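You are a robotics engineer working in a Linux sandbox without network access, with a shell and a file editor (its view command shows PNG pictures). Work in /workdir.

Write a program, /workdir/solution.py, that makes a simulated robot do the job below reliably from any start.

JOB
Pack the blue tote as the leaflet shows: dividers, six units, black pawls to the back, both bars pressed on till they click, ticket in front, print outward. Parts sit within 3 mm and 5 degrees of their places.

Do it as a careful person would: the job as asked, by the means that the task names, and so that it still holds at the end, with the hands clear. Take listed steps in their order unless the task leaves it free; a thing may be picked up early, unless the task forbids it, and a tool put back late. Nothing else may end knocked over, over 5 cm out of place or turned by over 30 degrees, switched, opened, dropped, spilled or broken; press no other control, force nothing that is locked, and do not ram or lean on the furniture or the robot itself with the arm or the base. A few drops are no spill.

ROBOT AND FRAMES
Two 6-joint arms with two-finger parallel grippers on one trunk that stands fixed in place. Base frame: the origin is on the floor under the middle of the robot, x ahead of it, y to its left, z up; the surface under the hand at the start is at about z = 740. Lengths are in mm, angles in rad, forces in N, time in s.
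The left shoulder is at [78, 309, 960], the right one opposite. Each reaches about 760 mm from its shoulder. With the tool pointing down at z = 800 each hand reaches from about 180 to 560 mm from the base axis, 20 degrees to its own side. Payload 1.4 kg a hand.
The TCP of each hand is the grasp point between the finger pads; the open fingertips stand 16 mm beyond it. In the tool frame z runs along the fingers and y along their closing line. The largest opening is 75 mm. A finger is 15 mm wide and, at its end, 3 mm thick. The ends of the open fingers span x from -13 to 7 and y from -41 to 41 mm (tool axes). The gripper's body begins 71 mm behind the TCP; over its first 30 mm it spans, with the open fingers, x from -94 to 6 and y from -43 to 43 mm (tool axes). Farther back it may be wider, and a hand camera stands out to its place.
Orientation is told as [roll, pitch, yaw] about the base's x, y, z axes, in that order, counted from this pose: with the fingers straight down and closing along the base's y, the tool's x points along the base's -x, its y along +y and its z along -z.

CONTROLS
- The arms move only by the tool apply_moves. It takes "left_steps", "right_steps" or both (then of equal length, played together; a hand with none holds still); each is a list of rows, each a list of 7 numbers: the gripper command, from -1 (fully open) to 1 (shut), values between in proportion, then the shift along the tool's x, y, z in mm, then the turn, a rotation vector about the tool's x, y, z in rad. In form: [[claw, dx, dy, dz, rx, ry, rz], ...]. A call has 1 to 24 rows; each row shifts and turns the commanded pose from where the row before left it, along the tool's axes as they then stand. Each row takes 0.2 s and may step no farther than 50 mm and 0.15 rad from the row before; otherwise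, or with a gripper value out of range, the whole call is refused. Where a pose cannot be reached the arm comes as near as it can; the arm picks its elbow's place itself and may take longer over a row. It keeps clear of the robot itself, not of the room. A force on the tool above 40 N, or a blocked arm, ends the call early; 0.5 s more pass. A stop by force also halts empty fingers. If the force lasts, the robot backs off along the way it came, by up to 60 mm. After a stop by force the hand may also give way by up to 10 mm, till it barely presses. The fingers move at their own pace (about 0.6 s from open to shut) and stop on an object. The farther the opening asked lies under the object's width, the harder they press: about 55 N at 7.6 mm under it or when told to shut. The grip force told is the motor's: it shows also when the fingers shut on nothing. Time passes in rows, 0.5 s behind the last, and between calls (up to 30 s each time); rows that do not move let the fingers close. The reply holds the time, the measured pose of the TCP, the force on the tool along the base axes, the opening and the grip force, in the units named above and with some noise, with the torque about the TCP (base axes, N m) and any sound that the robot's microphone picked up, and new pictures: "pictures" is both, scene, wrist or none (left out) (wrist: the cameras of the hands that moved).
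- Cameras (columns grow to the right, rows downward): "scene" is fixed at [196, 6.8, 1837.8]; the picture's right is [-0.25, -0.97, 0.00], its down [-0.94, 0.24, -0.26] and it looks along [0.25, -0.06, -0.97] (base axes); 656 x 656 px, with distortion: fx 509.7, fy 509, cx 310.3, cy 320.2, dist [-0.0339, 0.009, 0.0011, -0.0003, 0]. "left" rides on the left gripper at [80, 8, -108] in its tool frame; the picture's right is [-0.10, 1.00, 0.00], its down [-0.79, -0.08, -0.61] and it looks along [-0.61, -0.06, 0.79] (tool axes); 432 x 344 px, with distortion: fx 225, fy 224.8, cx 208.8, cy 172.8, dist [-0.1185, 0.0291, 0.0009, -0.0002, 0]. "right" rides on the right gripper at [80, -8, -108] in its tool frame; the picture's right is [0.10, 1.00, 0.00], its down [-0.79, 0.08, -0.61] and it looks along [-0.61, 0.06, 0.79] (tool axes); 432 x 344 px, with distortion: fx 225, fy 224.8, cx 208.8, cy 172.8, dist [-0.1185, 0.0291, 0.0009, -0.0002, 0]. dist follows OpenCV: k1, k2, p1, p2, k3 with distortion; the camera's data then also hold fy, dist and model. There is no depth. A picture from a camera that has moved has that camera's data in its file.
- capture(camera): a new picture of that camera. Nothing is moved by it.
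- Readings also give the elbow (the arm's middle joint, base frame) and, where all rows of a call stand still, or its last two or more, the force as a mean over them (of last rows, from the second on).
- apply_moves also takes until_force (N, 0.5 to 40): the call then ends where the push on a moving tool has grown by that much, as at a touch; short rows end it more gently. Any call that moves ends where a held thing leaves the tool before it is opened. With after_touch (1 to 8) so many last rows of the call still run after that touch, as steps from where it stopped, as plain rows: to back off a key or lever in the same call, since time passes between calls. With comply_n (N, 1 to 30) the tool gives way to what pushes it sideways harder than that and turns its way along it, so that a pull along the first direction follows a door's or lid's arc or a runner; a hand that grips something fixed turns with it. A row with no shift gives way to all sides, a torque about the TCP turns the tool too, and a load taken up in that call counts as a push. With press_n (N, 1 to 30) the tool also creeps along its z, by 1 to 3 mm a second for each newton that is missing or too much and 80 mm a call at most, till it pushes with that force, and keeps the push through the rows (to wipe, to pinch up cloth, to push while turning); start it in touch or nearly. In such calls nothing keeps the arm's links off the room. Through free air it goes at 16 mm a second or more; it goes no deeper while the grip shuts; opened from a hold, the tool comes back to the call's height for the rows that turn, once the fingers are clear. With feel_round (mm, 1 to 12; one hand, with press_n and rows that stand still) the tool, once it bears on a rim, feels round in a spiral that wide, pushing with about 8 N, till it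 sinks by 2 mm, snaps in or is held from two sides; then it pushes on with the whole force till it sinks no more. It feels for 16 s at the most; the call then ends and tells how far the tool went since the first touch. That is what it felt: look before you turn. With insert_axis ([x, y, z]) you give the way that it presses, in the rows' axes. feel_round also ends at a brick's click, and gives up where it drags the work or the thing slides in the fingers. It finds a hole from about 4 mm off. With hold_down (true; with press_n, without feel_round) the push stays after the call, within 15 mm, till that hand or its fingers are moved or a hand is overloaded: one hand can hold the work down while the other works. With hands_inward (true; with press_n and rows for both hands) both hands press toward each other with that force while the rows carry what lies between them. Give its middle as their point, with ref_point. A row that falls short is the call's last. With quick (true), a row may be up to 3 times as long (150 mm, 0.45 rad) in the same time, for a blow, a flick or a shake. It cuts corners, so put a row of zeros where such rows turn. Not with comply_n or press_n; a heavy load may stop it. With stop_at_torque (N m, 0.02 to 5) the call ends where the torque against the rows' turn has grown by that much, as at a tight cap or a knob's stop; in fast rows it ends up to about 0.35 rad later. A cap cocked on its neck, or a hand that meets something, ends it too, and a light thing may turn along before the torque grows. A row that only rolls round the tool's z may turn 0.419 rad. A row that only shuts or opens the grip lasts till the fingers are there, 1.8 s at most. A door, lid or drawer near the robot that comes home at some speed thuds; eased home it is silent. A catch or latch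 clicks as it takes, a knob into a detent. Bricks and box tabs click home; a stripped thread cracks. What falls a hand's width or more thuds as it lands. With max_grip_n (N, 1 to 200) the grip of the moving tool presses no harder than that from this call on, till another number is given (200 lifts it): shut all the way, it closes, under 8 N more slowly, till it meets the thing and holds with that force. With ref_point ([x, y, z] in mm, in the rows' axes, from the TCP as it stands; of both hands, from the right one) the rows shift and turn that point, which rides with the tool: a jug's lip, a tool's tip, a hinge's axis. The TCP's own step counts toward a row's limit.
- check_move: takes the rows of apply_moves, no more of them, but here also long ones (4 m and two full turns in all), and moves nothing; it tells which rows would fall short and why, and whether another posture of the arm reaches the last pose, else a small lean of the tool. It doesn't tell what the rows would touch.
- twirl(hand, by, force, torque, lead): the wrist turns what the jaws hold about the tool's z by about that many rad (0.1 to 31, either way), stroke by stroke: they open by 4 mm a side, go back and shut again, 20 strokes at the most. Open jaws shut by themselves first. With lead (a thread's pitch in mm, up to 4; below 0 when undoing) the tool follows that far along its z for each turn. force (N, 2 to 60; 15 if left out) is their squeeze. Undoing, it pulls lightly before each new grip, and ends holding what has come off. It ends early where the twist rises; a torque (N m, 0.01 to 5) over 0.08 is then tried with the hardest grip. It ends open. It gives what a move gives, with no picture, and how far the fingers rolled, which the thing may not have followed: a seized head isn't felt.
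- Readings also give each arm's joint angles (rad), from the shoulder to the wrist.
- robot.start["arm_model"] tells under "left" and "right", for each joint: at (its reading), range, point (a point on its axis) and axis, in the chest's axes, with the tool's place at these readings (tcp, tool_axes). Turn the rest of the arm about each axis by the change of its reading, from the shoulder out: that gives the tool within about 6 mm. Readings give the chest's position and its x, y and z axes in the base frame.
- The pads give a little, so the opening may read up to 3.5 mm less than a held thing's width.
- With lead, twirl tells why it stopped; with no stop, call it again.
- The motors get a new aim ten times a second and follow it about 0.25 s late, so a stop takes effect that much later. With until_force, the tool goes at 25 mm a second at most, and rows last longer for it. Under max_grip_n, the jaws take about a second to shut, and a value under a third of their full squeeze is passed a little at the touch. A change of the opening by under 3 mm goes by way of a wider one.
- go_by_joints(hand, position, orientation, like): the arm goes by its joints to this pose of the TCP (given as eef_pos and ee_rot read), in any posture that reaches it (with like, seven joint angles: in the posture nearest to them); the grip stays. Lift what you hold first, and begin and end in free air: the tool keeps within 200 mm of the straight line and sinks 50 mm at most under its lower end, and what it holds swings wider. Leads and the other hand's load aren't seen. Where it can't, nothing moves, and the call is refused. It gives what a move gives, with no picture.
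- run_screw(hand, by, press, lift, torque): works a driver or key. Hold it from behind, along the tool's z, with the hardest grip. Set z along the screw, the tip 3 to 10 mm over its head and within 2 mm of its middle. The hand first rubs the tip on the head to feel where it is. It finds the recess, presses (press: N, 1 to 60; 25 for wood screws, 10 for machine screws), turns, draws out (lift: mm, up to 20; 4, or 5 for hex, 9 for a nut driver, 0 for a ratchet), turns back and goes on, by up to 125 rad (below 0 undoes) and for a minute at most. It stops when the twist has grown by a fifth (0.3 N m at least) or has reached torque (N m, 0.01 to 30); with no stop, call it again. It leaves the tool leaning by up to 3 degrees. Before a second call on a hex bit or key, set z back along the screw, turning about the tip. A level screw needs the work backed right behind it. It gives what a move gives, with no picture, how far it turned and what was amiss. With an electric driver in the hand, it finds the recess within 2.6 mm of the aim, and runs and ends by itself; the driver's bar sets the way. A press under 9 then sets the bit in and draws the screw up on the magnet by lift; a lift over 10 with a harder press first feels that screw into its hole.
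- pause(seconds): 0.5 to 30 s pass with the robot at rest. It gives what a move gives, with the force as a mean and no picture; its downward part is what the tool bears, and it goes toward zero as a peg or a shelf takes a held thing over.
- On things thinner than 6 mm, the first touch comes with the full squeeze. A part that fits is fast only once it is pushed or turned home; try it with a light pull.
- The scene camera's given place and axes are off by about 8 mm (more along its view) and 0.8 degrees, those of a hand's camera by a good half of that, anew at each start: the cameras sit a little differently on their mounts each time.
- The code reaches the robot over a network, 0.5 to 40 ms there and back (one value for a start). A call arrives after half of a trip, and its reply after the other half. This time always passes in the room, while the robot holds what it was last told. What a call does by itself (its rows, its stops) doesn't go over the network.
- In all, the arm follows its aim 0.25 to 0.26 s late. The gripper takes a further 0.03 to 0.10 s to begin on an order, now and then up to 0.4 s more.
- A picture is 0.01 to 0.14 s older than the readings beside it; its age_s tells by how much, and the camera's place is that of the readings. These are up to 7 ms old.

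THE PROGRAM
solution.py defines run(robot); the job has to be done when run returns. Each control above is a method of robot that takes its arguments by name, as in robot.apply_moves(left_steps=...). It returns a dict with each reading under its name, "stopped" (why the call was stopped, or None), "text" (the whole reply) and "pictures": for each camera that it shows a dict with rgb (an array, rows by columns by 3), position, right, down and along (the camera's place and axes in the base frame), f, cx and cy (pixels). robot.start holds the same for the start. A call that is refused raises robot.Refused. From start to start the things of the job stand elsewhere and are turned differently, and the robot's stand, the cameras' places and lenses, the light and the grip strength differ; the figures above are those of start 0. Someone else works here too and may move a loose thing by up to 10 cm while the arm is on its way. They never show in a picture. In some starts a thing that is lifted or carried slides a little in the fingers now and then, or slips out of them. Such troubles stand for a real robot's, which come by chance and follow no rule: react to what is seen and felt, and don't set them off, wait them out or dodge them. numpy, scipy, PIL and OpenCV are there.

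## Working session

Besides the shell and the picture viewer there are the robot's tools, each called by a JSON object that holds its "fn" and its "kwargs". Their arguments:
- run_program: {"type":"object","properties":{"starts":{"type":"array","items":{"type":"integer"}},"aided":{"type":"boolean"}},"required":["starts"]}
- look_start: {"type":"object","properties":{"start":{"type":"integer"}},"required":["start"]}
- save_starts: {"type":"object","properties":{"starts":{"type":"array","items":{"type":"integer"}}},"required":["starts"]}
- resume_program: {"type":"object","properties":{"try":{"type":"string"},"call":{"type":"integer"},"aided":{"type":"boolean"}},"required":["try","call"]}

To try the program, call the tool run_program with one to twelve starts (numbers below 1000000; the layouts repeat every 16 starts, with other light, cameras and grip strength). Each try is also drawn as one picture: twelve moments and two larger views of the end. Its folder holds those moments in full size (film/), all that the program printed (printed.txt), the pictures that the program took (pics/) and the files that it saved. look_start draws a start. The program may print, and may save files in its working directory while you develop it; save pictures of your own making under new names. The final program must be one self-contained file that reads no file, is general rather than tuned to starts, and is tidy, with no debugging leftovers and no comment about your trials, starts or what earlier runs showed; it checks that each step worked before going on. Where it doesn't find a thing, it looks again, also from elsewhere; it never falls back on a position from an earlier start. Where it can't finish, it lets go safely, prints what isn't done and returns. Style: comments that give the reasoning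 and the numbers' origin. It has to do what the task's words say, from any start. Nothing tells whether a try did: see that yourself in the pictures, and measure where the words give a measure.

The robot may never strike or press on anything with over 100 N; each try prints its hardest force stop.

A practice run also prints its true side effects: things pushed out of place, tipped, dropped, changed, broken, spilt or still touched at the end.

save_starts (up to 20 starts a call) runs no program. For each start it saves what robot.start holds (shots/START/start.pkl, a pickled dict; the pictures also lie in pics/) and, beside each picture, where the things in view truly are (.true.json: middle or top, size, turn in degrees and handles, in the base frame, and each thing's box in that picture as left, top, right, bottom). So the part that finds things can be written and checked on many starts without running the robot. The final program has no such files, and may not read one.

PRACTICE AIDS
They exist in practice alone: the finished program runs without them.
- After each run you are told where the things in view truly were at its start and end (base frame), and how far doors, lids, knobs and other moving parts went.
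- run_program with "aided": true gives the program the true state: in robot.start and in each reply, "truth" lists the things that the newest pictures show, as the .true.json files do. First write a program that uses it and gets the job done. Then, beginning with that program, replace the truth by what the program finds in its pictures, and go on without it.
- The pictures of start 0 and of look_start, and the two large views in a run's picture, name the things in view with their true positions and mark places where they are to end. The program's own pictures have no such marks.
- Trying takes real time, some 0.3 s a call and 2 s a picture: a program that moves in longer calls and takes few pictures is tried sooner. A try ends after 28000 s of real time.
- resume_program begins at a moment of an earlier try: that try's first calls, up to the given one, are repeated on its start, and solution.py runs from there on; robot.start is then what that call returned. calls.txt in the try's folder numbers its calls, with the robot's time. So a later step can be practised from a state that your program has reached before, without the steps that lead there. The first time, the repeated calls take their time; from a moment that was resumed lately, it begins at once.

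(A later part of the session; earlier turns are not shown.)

```bash
cd /workdir; cat src/a_geom.py src/b_shapes.py src/d_arm.py
```

```text
"""Packs the blue tote: long divider, two short ones, six units, two bars, ticket.

The arms' readings are off by degrees and their joints stick, while the slots leave about a
millimetre. So one Kalman filter holds the errors of arms and cameras together with the poses of
all things, and every picture updates it by fitting the things' edges. Each part is looked at
before it is gripped, in the hand over its place, and again after it is let go; a step that has
not worked is repeated from what is then seen. Lengths are in mm, angles in rad.
"""

import collections
import contextlib
import functools
import itertools

import cv2
import numpy as np
from scipy.ndimage import gaussian_filter1d, maximum_filter1d
from scipy.spatial import ConvexHull
from scipy.spatial.transform import Rotation

# ----------------------------------------------------------------------------
# Poses (4 x 4 matrices, mm) and the arms' kinematics
# ----------------------------------------------------------------------------

DEG = np.pi / 180
DOWN = np.diag([-1.0, 1.0, -1.0])  # the tool's axes at roll = pitch = yaw = 0
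UP = np.array([0.0, 0.0, 1.0])
SIDE = {"left": 1, "right": -1}


def rot(vector):
    return cv2.Rodrigues(np.array(vector, float))[0]


def rotvec(matrix):
    return Rotation.from_matrix(matrix).as_rotvec()


def pose(position=(0, 0, 0), axes=None):
    out = np.eye(4)
    out[:3, 3] = position
    if axes is not None:
        out[:3, :3] = axes
    return out


def flat(x, y, z, yaw=0.0):
    return pose((x, y, z), rot((0, 0, yaw)))


def inv(frame):
    return pose(-frame[:3, :3].T @ frame[:3, 3], frame[:3, :3].T)


def place(frame, points):
    return np.asarray(points, float) @ frame[:3, :3].T + frame[:3, 3]


def shifted(frame, shift):
    return pose(frame[:3, 3] + shift, frame[:3, :3])


def yaw_of(frame):
    return np.arctan2(frame[1, 0], frame[0, 0])


def wrap(angle):
    return (angle + np.pi) % (2 * np.pi) - np.pi


def unit_vectors(vectors):
    return vectors / (np.linalg.norm(vectors, axis=-1, keepdims=True) + 1e-12)


def hand_axes(yaw, lean=0.0):
    """Tool axes with a level closing line; a positive lean points the fingers ahead."""
    return rot((0, 0, yaw)) @ rot((0, -lean, 0)) @ DOWN


# Link sizes: robot.start["arm_model"] turned back to all readings zero.
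UPPER_ARM = 264.0
FOREARM = np.hypot(60.0, 245.0)
FOREARM_BEND = np.arctan2(60.0, 245.0)
WRIST_LINK = 74.0
WRIST_IN_TOOL = np.array([-44.0, 0.0, -166.3])  # where the last two axes cross
JOINT_LOW = np.array([-2.58, -1.535, 0.035, -1.535, 0.035, -2.059])
JOINT_HIGH = np.array([3.01, 2.059, 3.054, 1.535, 3.106, 2.059])
# A straight elbow (0.24) spans 516 mm. At 0.52 the span is 511 mm, and the
# command can still lead the joint by its friction.
ELBOW_LOW = 0.52


def shoulder(side):
    return np.array([60.0, 300.0 * side, 960.0])


def forward(side, joints):
    """The tool's pose, and a point on and the direction of each joint's axis."""
    steps = [(0, 0, 0), (20, 0, 0), (0, 0, UPPER_ARM), (-60, 0, 245), (0, 0, WRIST_LINK), (0, 0, 0)]
    local = [(0, 0, -side), (0, 1, 0), (0, 1, 0), (0, 1, 0), (-side, 0, 0), (0, 1, 0)]
    at, axes = shoulder(side), np.eye(3)
    points, directions = np.zeros((6, 3)), np.zeros((6, 3))
    for k in range(6):
        at = at + axes @ steps[k]
        points[k], directions[k] = at, axes @ local[k]
        axes = axes @ rot(np.multiply(local[k], joints[k]))
    axes = axes @ np.array([[1, 0, 0], [0, 0, -side], [0, side, 0]])
    return pose(at - axes @ WRIST_IN_TOOL, axes), points, directions


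def inverse(side, tool):
    """Joint angles with the elbow up, for one pose or an array of them. Beyond reach the
    elbow's angle falls below its range."""
    wrist = tool[..., :3, :3] @ WRIST_IN_TOOL + tool[..., :3, 3] - shoulder(side)
    swing = np.arctan2(wrist[..., 1], wrist[..., 0])
    out = np.stack([np.cos(swing), np.sin(swing), 0 * swing], -1)
    x, z = tool[..., :3, 0], tool[..., :3, 2]
    aside = np.arcsin(np.clip(z[..., 1] * out[..., 0] - z[..., 0] * out[..., 1], -1, 1))
    pitch = np.arctan2((z * out).sum(-1), z[..., 2]) % (2 * np.pi)
    ahead = (wrist * out).sum(-1) - 20 - WRIST_LINK * np.sin(pitch)
    above = wrist[..., 2] - WRIST_LINK * np.cos(pitch)
    cosine = (ahead**2 + above**2 - UPPER_ARM**2 - FOREARM**2) / (2 * UPPER_ARM * FOREARM)
    bend = np.arccos(np.clip(cosine, -1, 1))
    lift = np.arctan2(ahead, above) - np.arctan2(
        FOREARM * np.sin(bend), UPPER_ARM + FOREARM * np.cos(bend))
    elbow = bend + FOREARM_BEND
    level = np.cos(pitch)[..., None] * out - np.sin(pitch)[..., None] * UP
    roll = np.arctan2((np.cross(level, x) * z).sum(-1), (level * x).sum(-1))
    return np.stack([-side * swing, lift, elbow - np.maximum(cosine - 1, 0), pitch - lift - elbow,
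                     np.pi / 2 + side * aside, -side * roll], -1)


def joint_margin(joints):
    """How far the joints stay inside the range used here (rad; below 0: outside).

    0.04 rad at each end is left for the command's lead over the friction.
    """
    inside = np.minimum(joints - JOINT_LOW, JOINT_HIGH - joints).min(-1) - 0.04
    return np.minimum(inside, joints[..., 2] - ELBOW_LOW)


def gravity_torques(tool, points, directions):
    """Torque of the arm's own weight at each joint (N m), from rough link masses."""
    centres = [(points[1] + points[2]) / 2, (points[2] + points[3]) / 2, points[4],
               place(tool, (-35, 0, -100))]
    torques = np.zeros(6)
    for centre, mass, last in zip(centres, (1.4, 1.0, 0.8, 0.7), (2, 3, 4, 6)):
        lever = centre - points[:last]
        torques[:last] += 9.81e-3 * mass * (
            lever[:, 0] * directions[:last, 1] - lever[:, 1] * directions[:last, 0])
    return torques


# ----------------------------------------------------------------------------
# One Kalman filter for everything that is not known exactly
# ----------------------------------------------------------------------------


class Belief:
    """Mean and covariance of all unknowns: the arms' errors and the things' poses.

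    Frames report their pose together with a 6 x n matrix that tells how they
    move (shift at the origin, then turn) when the unknowns change.
    """

    def __init__(self):
        self.mean = np.zeros(0)
        self.cov = np.zeros((0, 0))

    def add(self, sigmas):
        block = slice(len(self.mean), len(self.mean) + len(sigmas))
        self.mean = np.r_[self.mean, np.zeros(len(sigmas))]
        self.cov = np.pad(self.cov, (0, len(sigmas)))
        self.reset(block, sigmas)
        return block

    def copy(self):
        return self.mean.copy(), self.cov.copy()

    def restore(self, state):
        self.mean, self.cov = (part.copy() for part in state)

    def reset(self, block, sigmas):
        self.fade(block, np.zeros(len(sigmas)), sigmas)

    def fade(self, block, keep, sigmas):
        """Keep only a share of what is known of a block; the rest goes back to its prior."""
        self.mean[block] *= keep
        self.cov[block] *= keep[:, None]
        self.cov[:, block] *= keep
        self.loosen(block, np.sqrt(1 - keep**2) * sigmas)

    def loosen(self, block, sigmas):
        self.cov[block, block] += np.diag(np.square(sigmas))

    def tie(self, block, index, gains):
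        """Let a block follow another unknown, besides its own spread."""
        self.cov[block] += np.outer(gains, self.cov[index])
        self.cov[:, block] += np.outer(self.cov[:, index], gains)

    def frame(self, parent, motion, nominal, block):
        """A frame that lies at nominal in its parent, but for the errors in block."""
        error = self.mean[block]
        frame = parent @ pose(nominal[:3, 3] + error[:3], rot(error[3:]) @ nominal[:3, :3])
        motion = np.zeros((6, len(self.mean))) if motion is None else motion.copy()
        axes = parent[:3, :3]
        motion[:3, block] = np.c_[axes, np.cross(frame[:3, 3], axes.T).T]
        motion[3:, block] = np.c_[np.zeros((3, 3)), axes]
        return frame, motion


# ----------------------------------------------------------------------------
# Shapes: convex solids for what hides what, and edges to find in pictures
# ----------------------------------------------------------------------------

# Typical colours (RGB) in the cameras' pictures; only their hue and rough brightness count.
COLOURS = {"blue": (50, 90, 190), "grey": (120, 120, 124), "plate": (100, 100, 103),
           "white": (215, 205, 215), "yellow": (235, 200, 70), "black": (45, 45, 45),
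           "green": (70, 130, 70), "wood": (180, 130, 100), "other": (150, 145, 145)}
MATERIAL = {name: k for k, name in enumerate(COLOURS)}
RGB = np.array(list(COLOURS.values()), float)


class Shape:
    """A rigid shape in its own frame."""

    def __init__(self):
        self.solids, self.materials, self.corners = [], [], []
        self.points, self.tangents = np.zeros((0, 3)), np.zeros((0, 3))
        self.weights, self.edge_ids = np.zeros(0), np.zeros(0, int)

    def hull(self, corners, material):
        corners = np.array(corners, float)
        planes = np.unique(ConvexHull(corners).equations.round(4) + 0.0, axis=0)
        self.solids.append(planes[np.argsort(-planes[:, 2])])  # the top face comes first
        self.materials.append(MATERIAL[material])
        self.corners.append(corners)
        self.planes = np.concatenate(self.solids).astype(np.float32)
        self.firsts = np.cumsum([0] + [len(solid) for solid in self.solids[:-1]])
        self.low = np.concatenate(self.corners).min(0)
        self.high = np.concatenate(self.corners).max(0)

    def box(self, xs, ys, zs, material):
        self.hull(list(itertools.product(xs, ys, zs)), material)

    def prism(self, outline, zs, material):
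        self.hull([(x, y, z) for x, y in outline for z in zs], material)

    def cylinder(self, x, y, radius, zs, material):
        self.prism(ring(x, y, radius, 12), zs, material)

    def add_edge(self, points, tangents, weight):
        """Samples on one edge err together, so a long edge counts as about three samples."""
        share = weight * min(1.0, 3 / len(points))
        self.edge_ids = np.r_[self.edge_ids, np.full(len(points), self.edge_ids.max(initial=-1) + 1)]
        self.points = np.r_[self.points, points]
        self.tangents = np.r_[self.tangents, unit_vectors(tangents)]
        self.weights = np.r_[self.weights, np.full(len(points), share)]

    def line(self, start, end, weight=1.0, spacing=6.0):
        span = np.subtract(end, start, dtype=float)
        count = max(1, round(np.linalg.norm(span) / spacing))
        along = (np.arange(count)[:, None] + 0.5) / count
        self.add_edge(start + along * span, np.tile(span, (count, 1)), weight)

    def curve(self, points, weight=1.0):
        points = np.array(points, float)
        self.add_edge((points[1:] + points[:-1]) / 2, np.diff(points, axis=0), weight)

    def circle(self, x, y, z, radius, weight=1.0, count=16):
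        points = np.c_[ring(x, y, radius, count), np.full(count, z)]
        self.add_edge(points, np.roll(points, -1, 0) - np.roll(points, 1, 0), 2 * weight)

    def trace(self, origin, rays):
        """Where each ray first enters the shape (in ray lengths), the material there,
        and whether that is a top face."""
        depth = np.full(len(rays), np.inf)
        material, top = np.zeros(len(rays), int), np.zeros(len(rays), bool)
        slabs = (np.array([self.low, self.high]) - origin)[:, None] / (rays + 1e-9)
        near = np.nonzero(np.maximum(slabs.min(0).max(1), 0) < slabs.max(0).min(1))[0]
        if len(near):
            slope = rays[near].astype(np.float32) @ self.planes[:, :3].T
            slope[slope == 0] = 1e-9
            reach = -(self.planes[:, :3] @ origin.astype(np.float32) + self.planes[:, 3]) / slope
            enter = np.maximum.reduceat(np.where(slope < 0, reach, -np.inf), self.firsts, 1)
            leave = np.minimum.reduceat(np.where(slope > 0, reach, np.inf), self.firsts, 1)
            enter[(enter >= leave) | (enter < 0)] = np.inf
            first, rows = enter.argmin(1), np.arange(len(near))
            depth[near] = enter[rows, first]
            material[near] = np.array(self.materials)[first]
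            top[near] = reach[rows, self.firsts[first]] == enter[rows, first]
        return depth, material, top

    def outline(self):
        """Points on the solids' edges, some 6 mm apart."""
        points = []
        for corners in self.corners:
            pairs = {pair for face in ConvexHull(corners).simplices
                     for pair in itertools.combinations(sorted(face), 2)}
            for a, b in corners[list(pairs)]:
                points.append(np.linspace(a, b, int(np.linalg.norm(b - a) / 6) + 2))
        points = np.concatenate(points)
        return points[np.unique(np.round(points / 3), axis=0, return_index=True)[1]]

    def distance(self, points):
        """A lower bound of each point's distance from the shape (below 0: inside)."""
        heights = points @ self.planes[:, :3].T + self.planes[:, 3]
        return np.maximum.reduceat(heights, self.firsts, 1).min(1)


def ring(x, y, radius, count):
    angles = np.arange(count) * 2 * np.pi / count
    return np.c_[x + radius * np.cos(angles), y + radius * np.sin(angles)]


def finger_shape(sign, carriage):
    """A finger in the tool's frame, at opening 0: a blade that thickens toward its root.

    The corners were triangulated from the hand cameras' pictures at several openings.
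    The finger on the camera's side has its carriage in front.
    """
    shape, mirror = Shape(), np.array([1, sign, 1])
    tip, bend = (6, 2.9, 16.5), (6.3, 7.5, -10.9)
    knee, top = ((5.5, 24, -48.5), (3.1, 25.7, -68)) if carriage else ((6.4, 24.9, -53.1), (6.4, 25, -61.2))
    heel, flank, root = (-7, -0.3, 14), (-29.4, 1, -10.9), (-75, 3.6, -62)
    shape.hull(mirror * [tip, (6, 0, 16.5), heel, (-7, 2.4, 14), bend, (6.3, 0, -10.9), flank,
                         (-29.4, 6.5, -10.9)], "black")
    shape.hull(mirror * [bend, (6.3, 0, -10.9), flank, knee, top, (top[0], 2, top[2]), root,
                         (-75, *top[1:]), (-75, 2, top[2])], "black")
    for start, end in ((tip, bend), (bend, knee), (knee, top), (heel, root), (top, (-30, *top[1:]))):
        trim = 0.1 * np.subtract(end, start)
        shape.line(mirror * (start + trim), mirror * (end - trim), spacing=3)
    if carriage:
        shape.box((1, 5), (-35 * sign, 20 * sign), (-70, -61.6), "black")
        shape.line((5, -35 * sign, -70), (5, -35 * sign, -66), spacing=2)
    return shape


def palm_shape(side):
    """The gripper's body (sizes from the task), the wrist, and the camera on its stalk."""
    shape = Shape()
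    shape.box((-94, 1), (-43, 43), (-101, -70.5), "black")
    shape.line((1, -32 * side, -70.5), (1, -5 * side, -70.5), spacing=3)
    shape.cylinder(-44, 0, 33, (-200, -101), "black")
    shape.box((-20, 80), (8 * side - 9, 8 * side + 9), (-132, -116), "black")
    shape.hull(place(pose((80, 8 * side, -108), rot((0, -0.657, 0))),
< truncated lines 348-559 >
...     start = rig.robot.start
        self.offsets = self.belief.add(OFFSET_SIGMA)
        self.stand_error = self.belief.add([2.5, 3.5, 2.5, 0.002, 0.004, 0.002])
        # The task has the fingertips off by only some millimetres, so the shoulder's
        # place makes up for most of what the wrist's offset does on its 230 mm lever.
        self.belief.tie(self.stand_error, self.offsets.start + 3, [230, 0, -45, 0, 0, 0])
        self.bend = self.belief.add(0.3 * BEND + 3e-4)
        self.backlash = self.belief.add(np.array([1, 0.5, 0.3, 1, 1, 3]) * 1e-3)
        self.slop = self.belief.add(SLOP_SIGMA)
        self.mount_error = self.belief.add([4, 3, 5, 0.008, 0.008, 0.008])
        self.command = tool_reading(start, name)
        self.mount = inv(self.command) @ camera_pose(start["pictures"][name])
        self.joints = inverse(self.side, self.command)
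        self.play = np.zeros(6)  # -1 to 1: the side of its backlash that each motor is on
        self.opening, self.asked_opening = start[name + "_gripper_width"], OPEN
        self.band_error = np.zeros((2, 6))  # of its middle and its half width, as learnt so far
        self.force, self.held, self.adrift = np.zeros(3), None, False
        self.parts = [HandPart(self, sign) for sign in (1, -1, 0)]

    def advance(self, joints):
        step = joints - self.joints
        self.play = np.clip(self.play + step / 0.003, -1, 1)
        # The unexplained error is new after a joint has gone some 0.15 rad.
        self.belief.fade(self.slop, np.exp(-abs(step) / 0.15), SLOP_SIGMA)
        self.joints = joints

    def read(self, reply):
        reading = tool_reading(reply, self.name)
        self.advance(inverse(self.side, reading))
        self.opening = reply[self.name + "_gripper_width"]
        self.force = np.array(reply[self.name + "_ft_force"])

    def true_joints(self, joints, play):
        mean = self.belief.mean
        weight = gravity_torques(*forward(self.side, joints))
        return (joints + mean[self.offsets] + mean[self.slop] + (BEND + mean[self.bend]) * weight
                - (BACKLASH + mean[self.backlash]) * play), weight

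    def stand(self):
        nominal = pose(shoulder(self.side), rot((0, STAND_PITCH, 0)))
        stand, motion = self.belief.frame(np.eye(4), None, nominal, self.stand_error)
        return stand @ pose(-shoulder(self.side)), motion

    def locate(self, joints=None, play=None):
        """The tool's true pose, and its motion by the unknowns."""
        joints = self.joints if joints is None else joints
        play = self.play if play is None else play
        angles, weight = self.true_joints(joints, play)
        tool, points, directions = forward(self.side, angles)
        base, motion = self.stand()
        directions = directions @ base[:3, :3].T
        twists = np.c_[np.cross(place(base, points), directions), directions].T
        motion[:, self.offsets] = motion[:, self.slop] = twists
        motion[:, self.bend] = twists * weight
        motion[:, self.backlash] = -twists * play
        return base @ tool, motion

    @property
    def tool(self):
        return self.locate()[0]

    def locate_camera(self):
        return self.belief.frame(*self.locate(), self.mount, self.mount_error)

    def view(self, picture):
        """A picture tells the camera's read pose more finely than a reply tells the tool's."""
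        self.advance(inverse(self.side, camera_pose(picture) @ inv(self.mount)))
        return View(picture, self.locate_camera)

    def joints_for(self, tool, play=0.0):
        """The readings at which the tool truly has this pose."""
        angles = inverse(self.side, inv(self.stand()[0]) @ tool)
        joints = angles - self.belief.mean[self.offsets]
        return joints + angles - self.true_joints(joints, play)[0]

    def margin(self, tools):
        return joint_margin(inverse(self.side, inv(self.stand()[0]) @ tools) - self.belief.mean[self.offsets])

    def outline(self, opening, signs=(1, -1, 0)):
        """Points on the hand's parts, in the tool's frame."""
        return np.concatenate([part.shape.outline + (0, part.sign * opening / 2, 0)
                               for part in self.parts if part.sign in signs])

    def balls(self, joints):
        """Centres and radii of balls that cover the arm: its links first, then the hand."""
        tool, points, _ = forward(self.side, joints + self.belief.mean[self.offsets])
        tool, points = self.stand()[0] @ tool, place(self.stand()[0], points)
        links = [np.linspace(points[k], points[k + 1], n) for k, n in ((1, 6), (2, 6), (3, 2))]
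        hand = place(tool, [(-44, 0, -125), (-65, 0, -80), (-10, 0, -85), (-20, 0, -35), (0, 0, 0),
                            (45, 0, -122), (86, 0, -118)])
        return np.concatenate(links + [hand]), np.r_[[45] * 6, [42] * 6, 40, 40, 45, 65, 65, 60, 42, 25, 30]

    def rows_to(self, joints):
        """Rows that take the command to these joint angles, each within a row's limits."""
        goal = forward(self.side, joints)[0]
        turn = rotvec(self.command[:3, :3].T @ goal[:3, :3])
        shift = goal[:3, 3] - self.command[:3, 3]
        count = int(max(np.linalg.norm(shift) / 49, np.linalg.norm(turn) / 0.148)) + 1
        rows = [[self.claw, *((self.command[:3, :3] @ rot(turn * k / count)).T @ shift / count).tolist(),
                 *(turn / count).tolist()] for k in range(count)]
        self.command = goal
        return rows

    def send(self, commands):
        """Play joint commands."""
        rows = [row for joints in commands for row in self.rows_to(joints)]
        for first in range(0, len(rows), 24):
            self.play_rows(rows[first:first + 24])

    def play_rows(self, rows, **options):
        reply = self.rig.call("apply_moves", **{self.name + "_steps": rows}, **options)
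        if reply["stopped"] or "commanded pose is now" in reply["text"] or "out of reach" in reply["text"]:
            self.command, self.adrift = tool_reading(reply, self.name), True
            if self.held and "left the tool" in reply["text"]:
                self.held.lose()
            raise Trouble(f"the {self.name} arm did not get there: {reply['stopped']}")
        if self.held:
            self.check_grip()

    def check_grip(self):
        """The pads give, so the opening reads up to 3.5 mm under the width; on a sheet, 2."""
        part = self.held
        if not -(4 if part.width > 6 else 2.3) < self.opening - part.width < 2:
            part.lose()
            raise Trouble(f"the {part.name} is not between the fingers")

    def rehome(self):
        """Rows only tell changes, so the sum kept here drifts from the robot's command by a
        millimetre or two in a job, and by more at a stop. A move by joints to where the arm
        already stands sets the command anew. Only in free air."""
        command = forward(self.side, self.band(self.joints)[0])[0]
        angles = Rotation.from_matrix(command[:3, :3] @ DOWN).as_euler("xyz")
        with contextlib.suppress(self.rig.robot.Refused):
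            self.rig.call("go_by_joints", hand=self.name, position=command[:3, 3].tolist(),
                          orientation=angles.tolist(), like=np.insert(self.joints, 2, 0.0).tolist())
            self.command, self.adrift = command, False

    def band(self, joints):
        """The middle of the commands that leave the joints at rest there, and the half width."""
        weight = gravity_torques(*forward(self.side, joints))
        return self.band_error + [joints + MIDDLE_BY_WEIGHT * weight, FRICTION + FRICTION_BY_WEIGHT * abs(weight)]

    def follow(self, path, trust=np.inf):
        """Lead each moving joint by its friction; then return the command to the middle of
        the friction band, so that the arm does not creep. A miss of up to trust (mm) is put
        down to friction, a larger one to something in the way."""
        self.band_error[0] *= np.exp(-abs(path[-1] - self.joints).max() / 3)
        commands, heading = [], np.zeros(6)
        for joints in path:
            moving = abs(joints - self.joints) > LEAST_STEP
            heading = np.where(moving, np.sign(joints - self.joints), heading)
            middle, friction = self.band(joints)
            commands.append(middle + friction * heading)
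            self.advance(np.where(moving, joints, self.joints))
        self.send(commands + 2 * commands[-1:] + [middle])
        if np.linalg.norm((forward(self.side, path[-1])[0] - forward(self.side, self.joints)[0])[:3, 3]) < trust:
            self.learn(path[-1] - self.joints, heading)

    def learn(self, miss, heading):
        """What is missed in free air tells where the friction band lies in this posture. A
        miss that hardly moves the tool (under 70 mm per rad: a nearly straight elbow) is
        not chased, for the robot takes poses and not joint angles."""
        tool, motion = self.locate()
        twists = motion[:, self.offsets].T
        slopes = np.c_[twists[:, :3] + np.cross(twists[:, 3:], tool[:3, 3]), 150 * twists[:, 3:]]
        felt = slopes @ slopes.T
        miss = np.linalg.solve(felt + 70**2 * np.eye(6), felt @ miss) * abs(heading)
        miss *= 0.02 / max(abs(miss).max(), 0.02)
        limits = np.array([FRICTION + 0.01, 0.4 * FRICTION])
        self.band_error = np.clip(self.band_error + [0.3 * miss, 0.05 * miss * heading], -limits, limits)

    def hovering(self, goal, height):
        """The pose from which the shoulder's lift alone comes down to goal by height."""
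        joints = self.joints_for(goal)
        joints[1] -= height / np.linalg.norm((goal[:3, 3] - shoulder(self.side))[:2])
        return self.locate(joints, np.zeros(6))[0]

    def landing(self, goal, keys):
        """Where the shoulder's lift alone brings the key points (tool frame) level with
        goal: the joints there, what the points and the tool's turn then miss, and how
        the joints change that."""
        joints, play = self.joints.copy(), np.where(np.arange(6) == 1, 1.0, self.play)
        for _ in range(3):
            tool, motion = self.locate(joints, play)
            twists, points = motion[:, self.offsets].T, place(tool, keys)
            slopes = twists[:, None, :3] + np.cross(twists[:, None, 3:], points)
            miss = place(goal, keys) - points
            joints[1] += miss[:, 2].mean() / slopes[1, :, 2].mean()
        # Uneven height counts less than a miss sideways, a turn like a miss at 40 mm.
        miss = np.r_[(miss * (1, 1, 0.25)).ravel(), 40 * rotvec(goal[:3, :3] @ tool[:3, :3].T)]
        return joints, miss, np.c_[(slopes * (1, 1, 0.25)).reshape(6, -1), 40 * twists[:, 3:]].T

    def aim(self, goal, keys, tolerance):
        """Trim the hovering arm for a landing. Joints that stand still keep their angles
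        exactly, so this is far finer than a straight move of all joints."""
        hover = (self.landing(goal, keys)[0] - self.joints)[1]
        for _ in range(7):
            joints, miss, slopes = self.landing(goal, keys)
            if abs(miss[:-3]).max() < tolerance:
                return True
            used = np.ones(6, bool)
            for _ in range(2):  # the second time without the steps that are too small to make
                step = np.linalg.lstsq(np.r_[slopes * used, np.diag(RELUCTANCE)], np.r_[miss, np.zeros(6)], None)[0]
                used &= (abs(step) > LEAST_STEP) | (np.arange(6) == 1)
            sunk = joints[1] + step[1] - hover - self.joints[1]
            step[1] = sunk if abs(sunk) > 0.005 else 0.0  # the shoulder keeps the height, to 3 mm
            if not step[used].any():
                break
            self.follow([self.joints + step * used])
        return False

    def land(self, goal, keys, beyond):
        """Come down by the shoulder alone, and lean on what is met as if to go beyond (mm)."""
        joints = self.landing(shifted(goal, -beyond * UP), keys)[0]
        count = int(abs(joints[1] - self.joints[1]) / 0.006) + 1
        self.follow(np.linspace(self.joints, joints, count + 1)[1:], trust=0)

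    def push(self, point, force):
        """Bear down on point with this force (N). Each joint is led by the twist of its own
        spring: a command that merely lies deeper would bend the soft wrist and push sideways."""
        twists = self.locate()[1][:, self.offsets].T
        torques = -1e-3 * force * (twists[:, :3] + np.cross(twists[:, 3:], point))[:, 2]
        middle, friction = self.band(self.joints)
        lead = torques / STIFFNESS + np.clip(torques / STIFFNESS, -friction, friction)
        self.send([middle + share * lead for share in (0.5, 0.8, 1, 1, 1)])

    def relax(self):
        """Stop pushing."""
        self.send(self.band(self.joints)[:1])

    def line_path(self, goal, step=20.0, start=None):
        """Straight in the room, to a true pose."""
        start = self.tool if start is None else start
        turn, shift = rotvec(start[:3, :3].T @ goal[:3, :3]), goal[:3, 3] - start[:3, 3]
        count = int(max(np.linalg.norm(shift), 300 * np.linalg.norm(turn)) / step) + 2
        shares = np.sin(0.5 * np.pi * np.arange(1, count + 1) / count)
        poses = [pose(start[:3, 3] + s * shift, start[:3, :3] @ rot(s * turn)) for s in shares]
        path, play, last = [], self.play, self.joints_for(start, self.play)
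        for tool in poses:
            play = np.clip(play + (self.joints_for(tool, play) - last) / 0.003, -1, 1)
            last = self.joints_for(tool, play)
            path.append(last)
        return path

    def tool_for(self, frame):
        """The tool's pose that brings what it holds to frame."""
        return frame @ inv(self.held.frame) @ self.tool

    def move(self, goal, step=20.0, trust=np.inf):
        self.follow(self.line_path(goal, step), trust)

    def set_opening(self, opening, **options):
        self.asked_opening = opening
        self.play_rows([[self.claw, 0, 0, 0, 0, 0, 0]], **options)

    @property
    def claw(self):
        return float(np.clip(1 - 2 * self.asked_opening / OPEN, -1, 1))


def joint_path(corners, step):
    """Straight legs in joint space, each with a gentle start and end."""
    legs = []
    for start, goal in zip(corners, corners[1:]):
        count = int(abs(goal - start).max() / step * 1.4) + 2
        shares = 0.5 - 0.5 * np.cos(np.pi * np.arange(1, count + 1) / count)
        legs.append(start + shares[:, None] * (goal - start))
    return np.concatenate(legs)


class Rig:
    """The robot with its cameras, and the belief about it and about the things."""

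    def __init__(self, robot):
        self.robot, self.belief = robot, Belief()
        self.arms = {name: Arm(self, name) for name in SIDE}
        self.heard = ""

    def call(self, control, **arguments):
        reply = getattr(self.robot, control)(**arguments)
        for arm in self.arms.values():
            arm.read(reply)
        self.heard += reply["text"]
        return reply
```

```bash
cd /workdir; cat src/e_bench.py src/e_parts.py src/f_find.py
```

```text
# ----------------------------------------------------------------------------
# The bench: what stands where, looking at it, and moving clear of it
# ----------------------------------------------------------------------------

TUCKED = np.array([0.0, 0.0, 1.75, 1.25, np.pi / 2, 0.0])  # hand high, near the shoulder
PARK_SWING = -0.9  # rad outward: the arm then hides nothing from the scene camera


class Bench(Rig):
    def __init__(self, robot):
        super().__init__(robot)
        self.left, self.right = self.arms["left"], self.arms["right"]
        self.scene_error = self.belief.add([5, 5, 10, 0.011, 0.011, 0.011])
        self.things = []
        self.shares, self.fit = {}, None  # of the last look: the edges found of each thing

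    def add(self, kind, *arguments):
        self.things.append(kind(self.belief, *arguments))
        return self.things[-1]

    def located(self, but=()):
        return [thing for thing in self.things if thing.nominal is not None and thing not in but]

    def other(self, arm):
        return self.right if arm is self.left else self.left

    def picture(self, arm=None):
        """A new view from this arm's camera, or from the scene camera."""
        name = arm.name if arm else "scene"
        picture = self.robot.capture(camera=name)["pictures"][name]
        if arm:
            return arm.view(picture)
        return View(picture, lambda: self.belief.frame(np.eye(4), None, camera_pose(picture), self.scene_error))

    def bodies(self, but=(), hands=None):
        parts = [part for arm in self.arms.values() for part in arm.parts if part not in but and not hands]
        return [(thing.shape, thing.frame) for thing in self.located(but) + parts] + (hands or [])

    def freeze(self, view, anchor):
        """Tie a view to a thing that it shows, so that it still serves after the arms have moved."""
        offset, view.hands = inv(anchor.frame) @ view.locate()[0], self.bodies(self.things)
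        view.locate = lambda: (anchor.frame @ offset, anchor.locate()[1])
        return view

    def see(self, views, needed, helpers=(), accept=0.55):
        """Fit things to some views; true if all that are needed were found. The helpers pin
        the camera down, and are left out where they do not fit."""
        things, self.shares = [*needed, *helpers], {}
        while things:
            self.fit = observe(self.belief, views, things, lambda view: self.bodies(things, view.hands), accept)
            shares = self.fit.shares
            self.shares.update(shares)
            poor = [thing for thing, share in shares.items() if share < accept]
            if not poor:
                return bool(shares) and all(thing in shares for thing in needed)
            if all(thing in needed for thing in poor):
                break
            things = [thing for thing in things if thing in needed or thing not in poor]
        return False

    def gap(self, points, but=(), far=40.0):
        """The least distance of these points from the table and the things, up to far."""
        least = min(far, points[:, 2].min() - TABLE_Z)
        for thing in self.located(but):
            if not isinstance(thing.carrier, Arm):
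                local = place(inv(thing.frame), points)
                local = local[((local > thing.shape.low - least) & (local < thing.shape.high + least)).all(1)]
                if len(local):
                    least = min(least, thing.shape.distance(local).min())
        return least

    def arm_gap(self, arm, joints, other_joints=None):
        """The distance between the two arms, less 12 mm: their commands lead them by so much,
        and the robot's own guard goes by the commands."""
        other = self.other(arm)
        mine, radii = arm.balls(joints)
        theirs, other_radii = other.balls(other.joints if other_joints is None else other_joints)
        return (np.linalg.norm(mine[:, None] - theirs, axis=-1) - radii[:, None] - other_radii).min() - 12

    def clearance(self, arm, joints):
        """The least distance of the arm, and of what it holds, from everything else."""
        tool = arm.locate(joints)[0]
        points = place(tool, arm.outline(max(arm.opening, arm.asked_opening)))
        if arm.held:
            load = place(tool @ inv(arm.tool) @ arm.held.frame, arm.held.shape.outline)
            centres, radii = self.other(arm).balls(self.other(arm).joints)
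            if (np.linalg.norm(load[::10, None] - centres, axis=-1) < radii + 10).any():
                return 0.0
            points = np.r_[points, load]
        links = arm.balls(joints)[0][6:14]
        return min(self.gap(points), self.gap(links, far=80.0) - 40, self.arm_gap(arm, joints))

    def route(self, arm, goal):
        """Corners in joint space of a clear way to goal: straight, or with the ends drawn in."""
        start = arm.joints
        needed = min(18.0, self.clearance(arm, start) - 2, self.clearance(arm, goal) - 2)
        draws = sorted(itertools.product((0, 0.15, 0.35, 0.65, 1), repeat=2), key=sum)
        for shares in draws:
            tucked = [np.r_[end[0], end[1:4] + share * (TUCKED - end)[1:4], end[4:]]
                      for end, share in zip((start, goal), shares) if share]
            corners = [start, *tucked, goal]
            if all(self.clearance(arm, joints) >= needed for joints in joint_path(corners, 0.07)):
                return corners
        return None

    def go(self, arm, goal):
        """Travel to these joint angles; the other arm makes room if it must."""
        corners = self.route(arm, goal) if self.arm_gap(arm, goal) > 15 else None
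        if not corners and self.park(self.other(arm)):
            corners = self.route(arm, goal)
        if not corners:
            raise Trouble(f"the {arm.name} arm has no clear way")
        if arm.adrift:
            arm.rehome()
        if abs(goal - arm.joints).max() > 0.02:
            arm.follow(joint_path(corners, 0.1))
            arm.rehome()

    def travel(self, arm, tool):
        self.go(arm, arm.joints_for(tool))

    def park(self, arm):
        """True if the arm had to move."""
        goal = np.r_[PARK_SWING, TUCKED[1:]]
        corners = abs(arm.joints - goal).max() > 0.1 and self.route(arm, goal)
        if corners:
            arm.follow(joint_path(corners, 0.1))
        return bool(corners)

    def vantage(self, arm, target, yaw, distance, lean=0.0):
        """A clear tool pose, near this yaw and lean, that shows target just short of the
        fingertips (24 degrees off the tool's z; the tips are at 31)."""
        aim = arm.mount[:3, 3] + distance * np.array([-np.sin(24 * DEG), 0, np.cos(24 * DEG)])
        changes = itertools.product(np.arange(-90, 91, 15) * DEG, np.arange(-20, 61, 10) * DEG)
        for turn, more in sorted(changes, key=lambda change: np.hypot(change[0], 1.5 * change[1])):
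            axes = hand_axes(yaw + turn, lean + more)
            tool = pose(target - axes @ aim, axes)
            if arm.margin(tool) > 0.02 and self.gap(place(tool, arm.outline(OPEN))) > 22:
                return tool
        return None

    def view_from(self, arm, target, yaw, distance, lean=0.0):
        tool = self.vantage(arm, target, yaw, distance, lean)
        if tool is None:
            return None
        self.travel(arm, tool)
        return self.picture(arm)


# ----------------------------------------------------------------------------
# The parts, and the ways to grip them
# ----------------------------------------------------------------------------

LEANS = np.arange(-30, 61, 5) * DEG
TIP = np.array([0.0, 0.0, 16.5])  # the middle of the fingertips' ends, 13 mm wide


def grip_at(x, y, lowest, yaw, lean):
    """A tool pose with the fingertips' ends at x, y, their lower corner at this height."""
    axes = hand_axes(yaw, lean)
    return pose((x, y, lowest + 6.5 * abs(np.sin(lean))) - axes @ TIP, axes)


class Part(Thing):
    """grips are tool poses in the part's frame, each with its cost. The fingers come down with
    opening, and close on width."""

    just_found = False  # by a search, which sees more than the look before a grip
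    last_seen = taken_from = None
    round = False  # gripped on a tube, which can roll between the pads; flat sides cannot

    def __init__(self, belief, name, shape, width, opening, rows):
        super().__init__(belief, name, shape)
        self.width, self.opening = width, opening
        self.grips, self.costs = (np.array(column) for column in zip(*rows))
        self.grip = self.grips[0]  # the one last used

    def distrust_grip(self):
        """Make the last grip dearer, and those within some 20 mm and 20 degrees of it."""
        unlike = np.linalg.norm((self.grips - self.grip) * (2, 2, 2, 0.05), axis=(1, 2))
        self.costs += 3 * np.exp(-unlike**2)

    def lose(self):
        """Its pose is unknown from now on; last_seen is where to start looking."""
        self.last_seen = self.frame
        if isinstance(self.carrier, Arm):
            self.carrier.held = None
        self.carrier = self.nominal = None

    def keys(self, arm):
        """The points that have to hit their places, in the frame of the tool that holds it."""
        return place(inv(arm.tool) @ self.frame, self.tips)

    def take(self, arm):
        """From now on it rides in this hand, squared up and centred by the fingers."""
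        self.taken_from = self.frame
        held = inv(arm.tool) @ self.frame
        if self.round:
            turn = np.cross(held[:3, 2], held[:3, 2] * (1, 0, 1))
        else:
            turn = np.cross(held[:3, 1], (0, np.sign(held[1, 1]), 0))
        held = pose(TIP, rot(turn)) @ pose(-TIP) @ held
        held[1, 3] = 0.0
        self.put(arm.tool @ held, [0.7, 0.25, 0.7, 0.006, 0.008, 0.006], arm)
        arm.held = self


class Strip(Part):
    """A divider, bar or ticket: pinched across, with the fingertips at one of these depths
    below its top. A shallow grip lets the hand lean farther, and so reach farther."""

    def __init__(self, belief, name, shape, depths):
        end, half, top = shape.high
        self.tips = np.array([(s * min(end, SOCKET_X), 0, shape.low[2]) for s in (1, -1)])
        rows = []
        for x, yaw, lean, depth in itertools.product(np.arange(-110, 111, 10.0), (0, np.pi), LEANS, depths):
            middle = x - depth * np.tan(lean) * np.cos(yaw) / 2  # of what the pads cover
            if abs(middle) < end - 18:
                cost = (middle / 55) ** 2 + (lean / 0.6) ** 2 + 1.5 * (1 - depth / depths[0])
                rows.append((grip_at(x, 0, top - depth, yaw, lean), cost))
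        super().__init__(belief, name, shape, 2 * half, 2 * half + 12, rows)


class Unit(Part):
    """Gripped by its tube from any side; low on it, unless the pawl's cup is in the way."""

    round = True

    def __init__(self, belief):
        self.tips = np.c_[ring(0, 0, 25, 3), np.zeros(3)]
        rows = []
        for lowest, yaw, lean in itertools.product((33.0, 39.5), np.arange(0, 360, 10) * DEG, LEANS):
            beyond = 9 * np.sin(lean) - 2  # so that the tube's axis crosses the pads
            rows.append((grip_at(beyond * np.cos(yaw), beyond * np.sin(yaw), lowest, yaw, lean),
                         (lowest - 33) / 13 + (lean / 0.6) ** 2))
        super().__init__(belief, "unit", unit_shape(), 2 * TUBE_RADIUS, 2 * TUBE_RADIUS + 16, rows)


PINCH_OPENING = 30.0


def edge_pinches():
    """Tool poses in a unit's frame, with their costs, that take its body's edge between an upper
    and a lower finger: 11 mm deep, away from the cup and the three legs. The fingers' backs slope
    by 18 degrees, so they point 21 degrees down to keep off the table."""
    places = [(-34, 0, 0), (-14, 21, -90), (-14, -21, 90)]
    places += [(21 * np.cos(angle * DEG), 21 * np.sin(angle * DEG), angle + 180) for angle in (25, 50, 75, -80)]
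    for (x, y, inward), askew, roll in itertools.product(places, (0, 15, -15, 30, -30), (90, -90)):
        axes = hand_axes((inward + askew) * DEG, 69 * DEG) @ rot((0, 0, roll * DEG))
        yield pose((x, y, 20.5) - axes @ TIP, axes), (askew / 25) ** 2


# ----------------------------------------------------------------------------
# Finding the things
# ----------------------------------------------------------------------------

BENCH_MIDDLE = np.array([500.0, 0.0])  # of what both arms reach
RACK_VIEWS = [(-30, 0, 0), (10, 80, 10), (10, 35, 10)]


def standing(shift, turn):
    """Sigmas of a thing that stands on something level."""
    return np.array([shift, shift, 0.3, 0.002, 0.002, turn])


class Survey(Bench):
    def __init__(self, robot):
        super().__init__(robot)
        self.tote, self.rack = self.add(Thing, "tote", tote_shape()), self.add(Thing, "rack", rack_shape())
        self.surroundings = self.add(Thing, "surroundings", surroundings_shape())
        self.long = self.add(Strip, "long divider", divider_shape(LONG), (22, 16, 11))
        self.shorts = [self.add(Strip, "short divider", divider_shape(SHORT), (22, 16, 11)) for _ in range(2)]
        self.units = [self.add(Unit) for _ in range(6)]
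        self.bars = [self.add(Strip, "bar", bar_shape(), (9.5,)) for _ in range(2)]
        self.ticket = self.add(Strip, "ticket", ticket_shape(), (20,))
        self.surveyed = self.tote_lost = False
        for name, arm in self.arms.items():  # the fingers show how each camera sits on its hand
            self.see([arm.view(robot.start["pictures"][name])], arm.parts)

    def survey(self):
        overview = self.find_tote()
        self.expect_rack()
        rack_seen = self.see([overview], self.bars, [self.tote])  # the yellow bars give it roughly
        self.calibrate(self.left)
        self.surroundings.put(self.station(), np.zeros(6))
        if not rack_seen:
            self.expect_rack()
        self.find_units()
        self.park(self.left)
        self.calibrate(self.right)
        self.find_shorts()
        self.surveyed = True

    def looks(self, centre):
        """Views of the bench round centre, from ever other places. The scene camera's comes
        first, unless it stands so low that the things hide each other."""
        if self.robot.start["pictures"]["scene"]["along"][2] < -0.7:
            for arm in sorted(self.arms.values(), key=lambda arm: -arm.side * arm.tool[1, 3]):
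                self.park(arm)
            yield self.picture()
        for x, y, yaw in ((0, 0, 0), (110, 0, 20), (-110, 0, -20), (0, 200, 0), (0, -200, 0), (0, 0, 60)):
            target = np.r_[centre[:2] + (x, y), TABLE_Z + 20]
            arm = self.left if target[1] > -50 else self.right
            view = self.view_from(arm, target, yaw * arm.side * DEG, 360, 5 * DEG)
            if view:
                if self.tote.nominal is not None:
                    self.see([view], [], [self.tote])
                yield view

    def find_tote(self):
        for view in self.looks(BENCH_MIDDLE):
            for likeness, frame in sweep(view, self.tote.shape, TABLE_Z, BENCH_MIDDLE, 280,
                                         np.arange(-24, 25, 6) * DEG, [])[:2]:
                before, nominal = self.belief.copy(), self.tote.nominal
                self.tote.put(frame, standing(25, 0.05))
                if likeness > 0.25 and self.see([view], [self.tote]):
                    return view
                self.belief.restore(before)
                self.tote.nominal = nominal
        raise Trouble("the tote was not found")

    def station(self):
        """Rack and leaflet belong to the packing station, as the tote's place does."""
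        return flat(*self.tote.frame[:2, 3], TABLE_Z)

    def expect_rack(self):
        self.surroundings.put(self.station(), np.zeros(6))
        self.rack.put(shifted(self.station(), (*RACK_FROM_TOTE, 0)), standing(15, 0.02))
        on_rack = [(self.long, 0, LONG_ROW, RACK_TOP, 0), (self.ticket, *TICKET_CLIP, RACK_TOP, np.pi / 2)]
        on_rack += [(bar, 0, row, RACK_TOP, 0) for bar, row in zip(self.bars, BAR_ROWS)]
        for thing, *at in on_rack:
            thing.put(self.rack.frame @ flat(*at), standing(3, 0.015), self.rack)

    def calibrate(self, arm):
        """Views of the tote in unlike postures tell how the arm departs from its readings."""
        good = 0
        for yaw, lean, distance in ((0, 10, 290), (-55, 15, 260), (45, 15, 260), (0, 35, 260),
                                    (-30, 0, 300), (20, 25, 300), (-80, 20, 260)):
            target = place(self.tote.frame, (-20, 30 * arm.side, 40))
            view = self.view_from(arm, target, yaw * arm.side * DEG, distance, lean * DEG)
            if view and self.see([view], [self.tote], accept=0.65):
                self.see([view], arm.parts)
                good += 1
            if good == 4:
                return
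        if good < 2:
            raise Trouble(f"the {arm.name} hand's camera does not find the tote")

    def rack_views(self):
        """A view along the dividers tells their rows, those from the side how far along they
        stand. One that misses the rack is taken again when the others have shown more."""
        views, riders = {}, [thing for thing in self.located() if thing.carrier is self.rack]
        for x, yaw, lean in RACK_VIEWS * 2:
            view = yaw not in views and self.view_from(
                self.right, place(self.rack.frame, (x, 45, 50)), yaw * DEG, 250, lean * DEG)
            if view:
                self.rack.unsettle(standing(2, 0.004))
                if self.see([view], [self.rack], [self.tote, *riders]):
                    views[yaw] = self.freeze(view, self.rack)
                else:
                    self.rack.unsettle(standing(12, 0.02))
        if not views:
            raise Trouble("the rack was not found")
        return list(views.values())

    def find_shorts(self):
        """A short divider may stand anywhere between the long one's row and the rack's edge. If one
        is missed, the other may have been mistaken too."""
        shorts = [short for short in self.shorts if short.nominal is None or short.carrier is self.rack]
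        for short in shorts:
            short.nominal = None
        views = self.rack_views()
        places = [self.rack.frame @ flat(SHORT_X - 8, y, RACK_TOP) for y in np.arange(16, 100, 7)]
        for short in shorts + shorts[:-1]:  # the first once more, as the second hides it
            self.choose(views, short, places, [12, 4, 0.3, 0.004, 0.002, 0.035], self.rack)

    def choose(self, views, thing, frames, sigmas, carrier=None):
        """Of several guesses, keep the one that ends best on the views' edges, but not on those
        of another thing."""
        before, ends = self.belief.copy(), []
        for frame in frames:
            thing.put(frame, sigmas, carrier)
            if all(self.stands_alone(thing) and self.see(views, [thing], accept=0.5) for _ in range(2)):
                ends.append((self.fit.rating, thing.nominal, self.belief.copy()))
            self.belief.restore(before)
        _, thing.nominal, state = max(ends, key=lambda end: end[0], default=(0, None, before))
        self.belief.restore(state)
        return bool(ends)

    def stands_alone(self, thing):
        """Tested a little off its middle, where dividers cross."""
        return self.gap(place(thing.frame, [thing.shape.high * (0.2, 0, 1) - 2 * UP]), [thing]) > 6

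    def find_units(self, centre=None):
        """Give each unit that is not located one of the likely places."""
        lost = [unit for unit in self.units if unit.nominal is None]
        shape = self.units[0].shape
        centre = place(self.tote.frame, (50, 290, 0)) if centre is None else centre
        for view in self.looks(centre):
            for likeness, frame in sweep(view, shape, TABLE_Z, centre, 280, np.arange(8) * 45 * DEG, []):
                if lost and likeness > 0.45 and self.gap(place(frame, [(0, 0, 45)]), [self.surroundings]) > 30:
                    for likeness, frame in sweep(view, shape, TABLE_Z, frame[:3, 3], 14, np.arange(24) * 15 * DEG, [])[:1]:
                        lost[0].put(frame, standing(4, 0.12))
                        if likeness > 0.62:
                            self.see([view], lost[:1])
                            lost.pop(0).unsettle(standing(2, 0.03))
                        else:
                            lost[0].nominal = None
            if not lost:
                return
        raise Trouble("a unit was not found")

    def find_lost(self):
        """Find whatever is not located: at first, everything."""
        if not self.surveyed:
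            self.survey()
        if self.tote_lost:
            self.find_tote()
        for part in self.things:
            if part.nominal is None:
                self.search(part)
                part.just_found = True

    def close_views(self, target):
        """Views of a place from two or three sides."""
        arm, views = self.left if target[1] > self.tote.frame[1, 3] - 50 else self.right, []
        for yaw in (10, -65, 50):
            view = self.view_from(arm, target, yaw * arm.side * DEG, 270, 5 * DEG)
            if view:
                self.see([view], [], [self.tote, self.rack])
                views.append(self.freeze(view, self.tote))
        return views

    def search(self, part):
        """Look where it was last seen and on what lies under that; then on the whole bench for
        a unit, and for a strip on the rack, into which it may have slipped back."""
        last = part.last_seen
        if last is not None:
            under = [flat(*last[:2, 3], z, yaw_of(last)) for z in (TABLE_Z, TABLE_Z + FLOOR) if z < last[2, 3] - 2]
            if self.look_for(part, [last, *under]):
                return
        if part in self.units:
            self.find_units(last[:3, 3])
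        elif part in self.shorts:
            self.find_shorts()
        elif part.taken_from is not None:
            self.look_for(part, [part.taken_from])
        if part.nominal is None:
            raise Trouble(f"the {part.name} was not found")

    def look_for(self, part, frames):
        views = self.close_views(place(frames[0], (part.shape.low + part.shape.high) / 2))
        return self.choose(views, part, frames, [5, 5, 1, 0.02, 0.02, 0.05])
```

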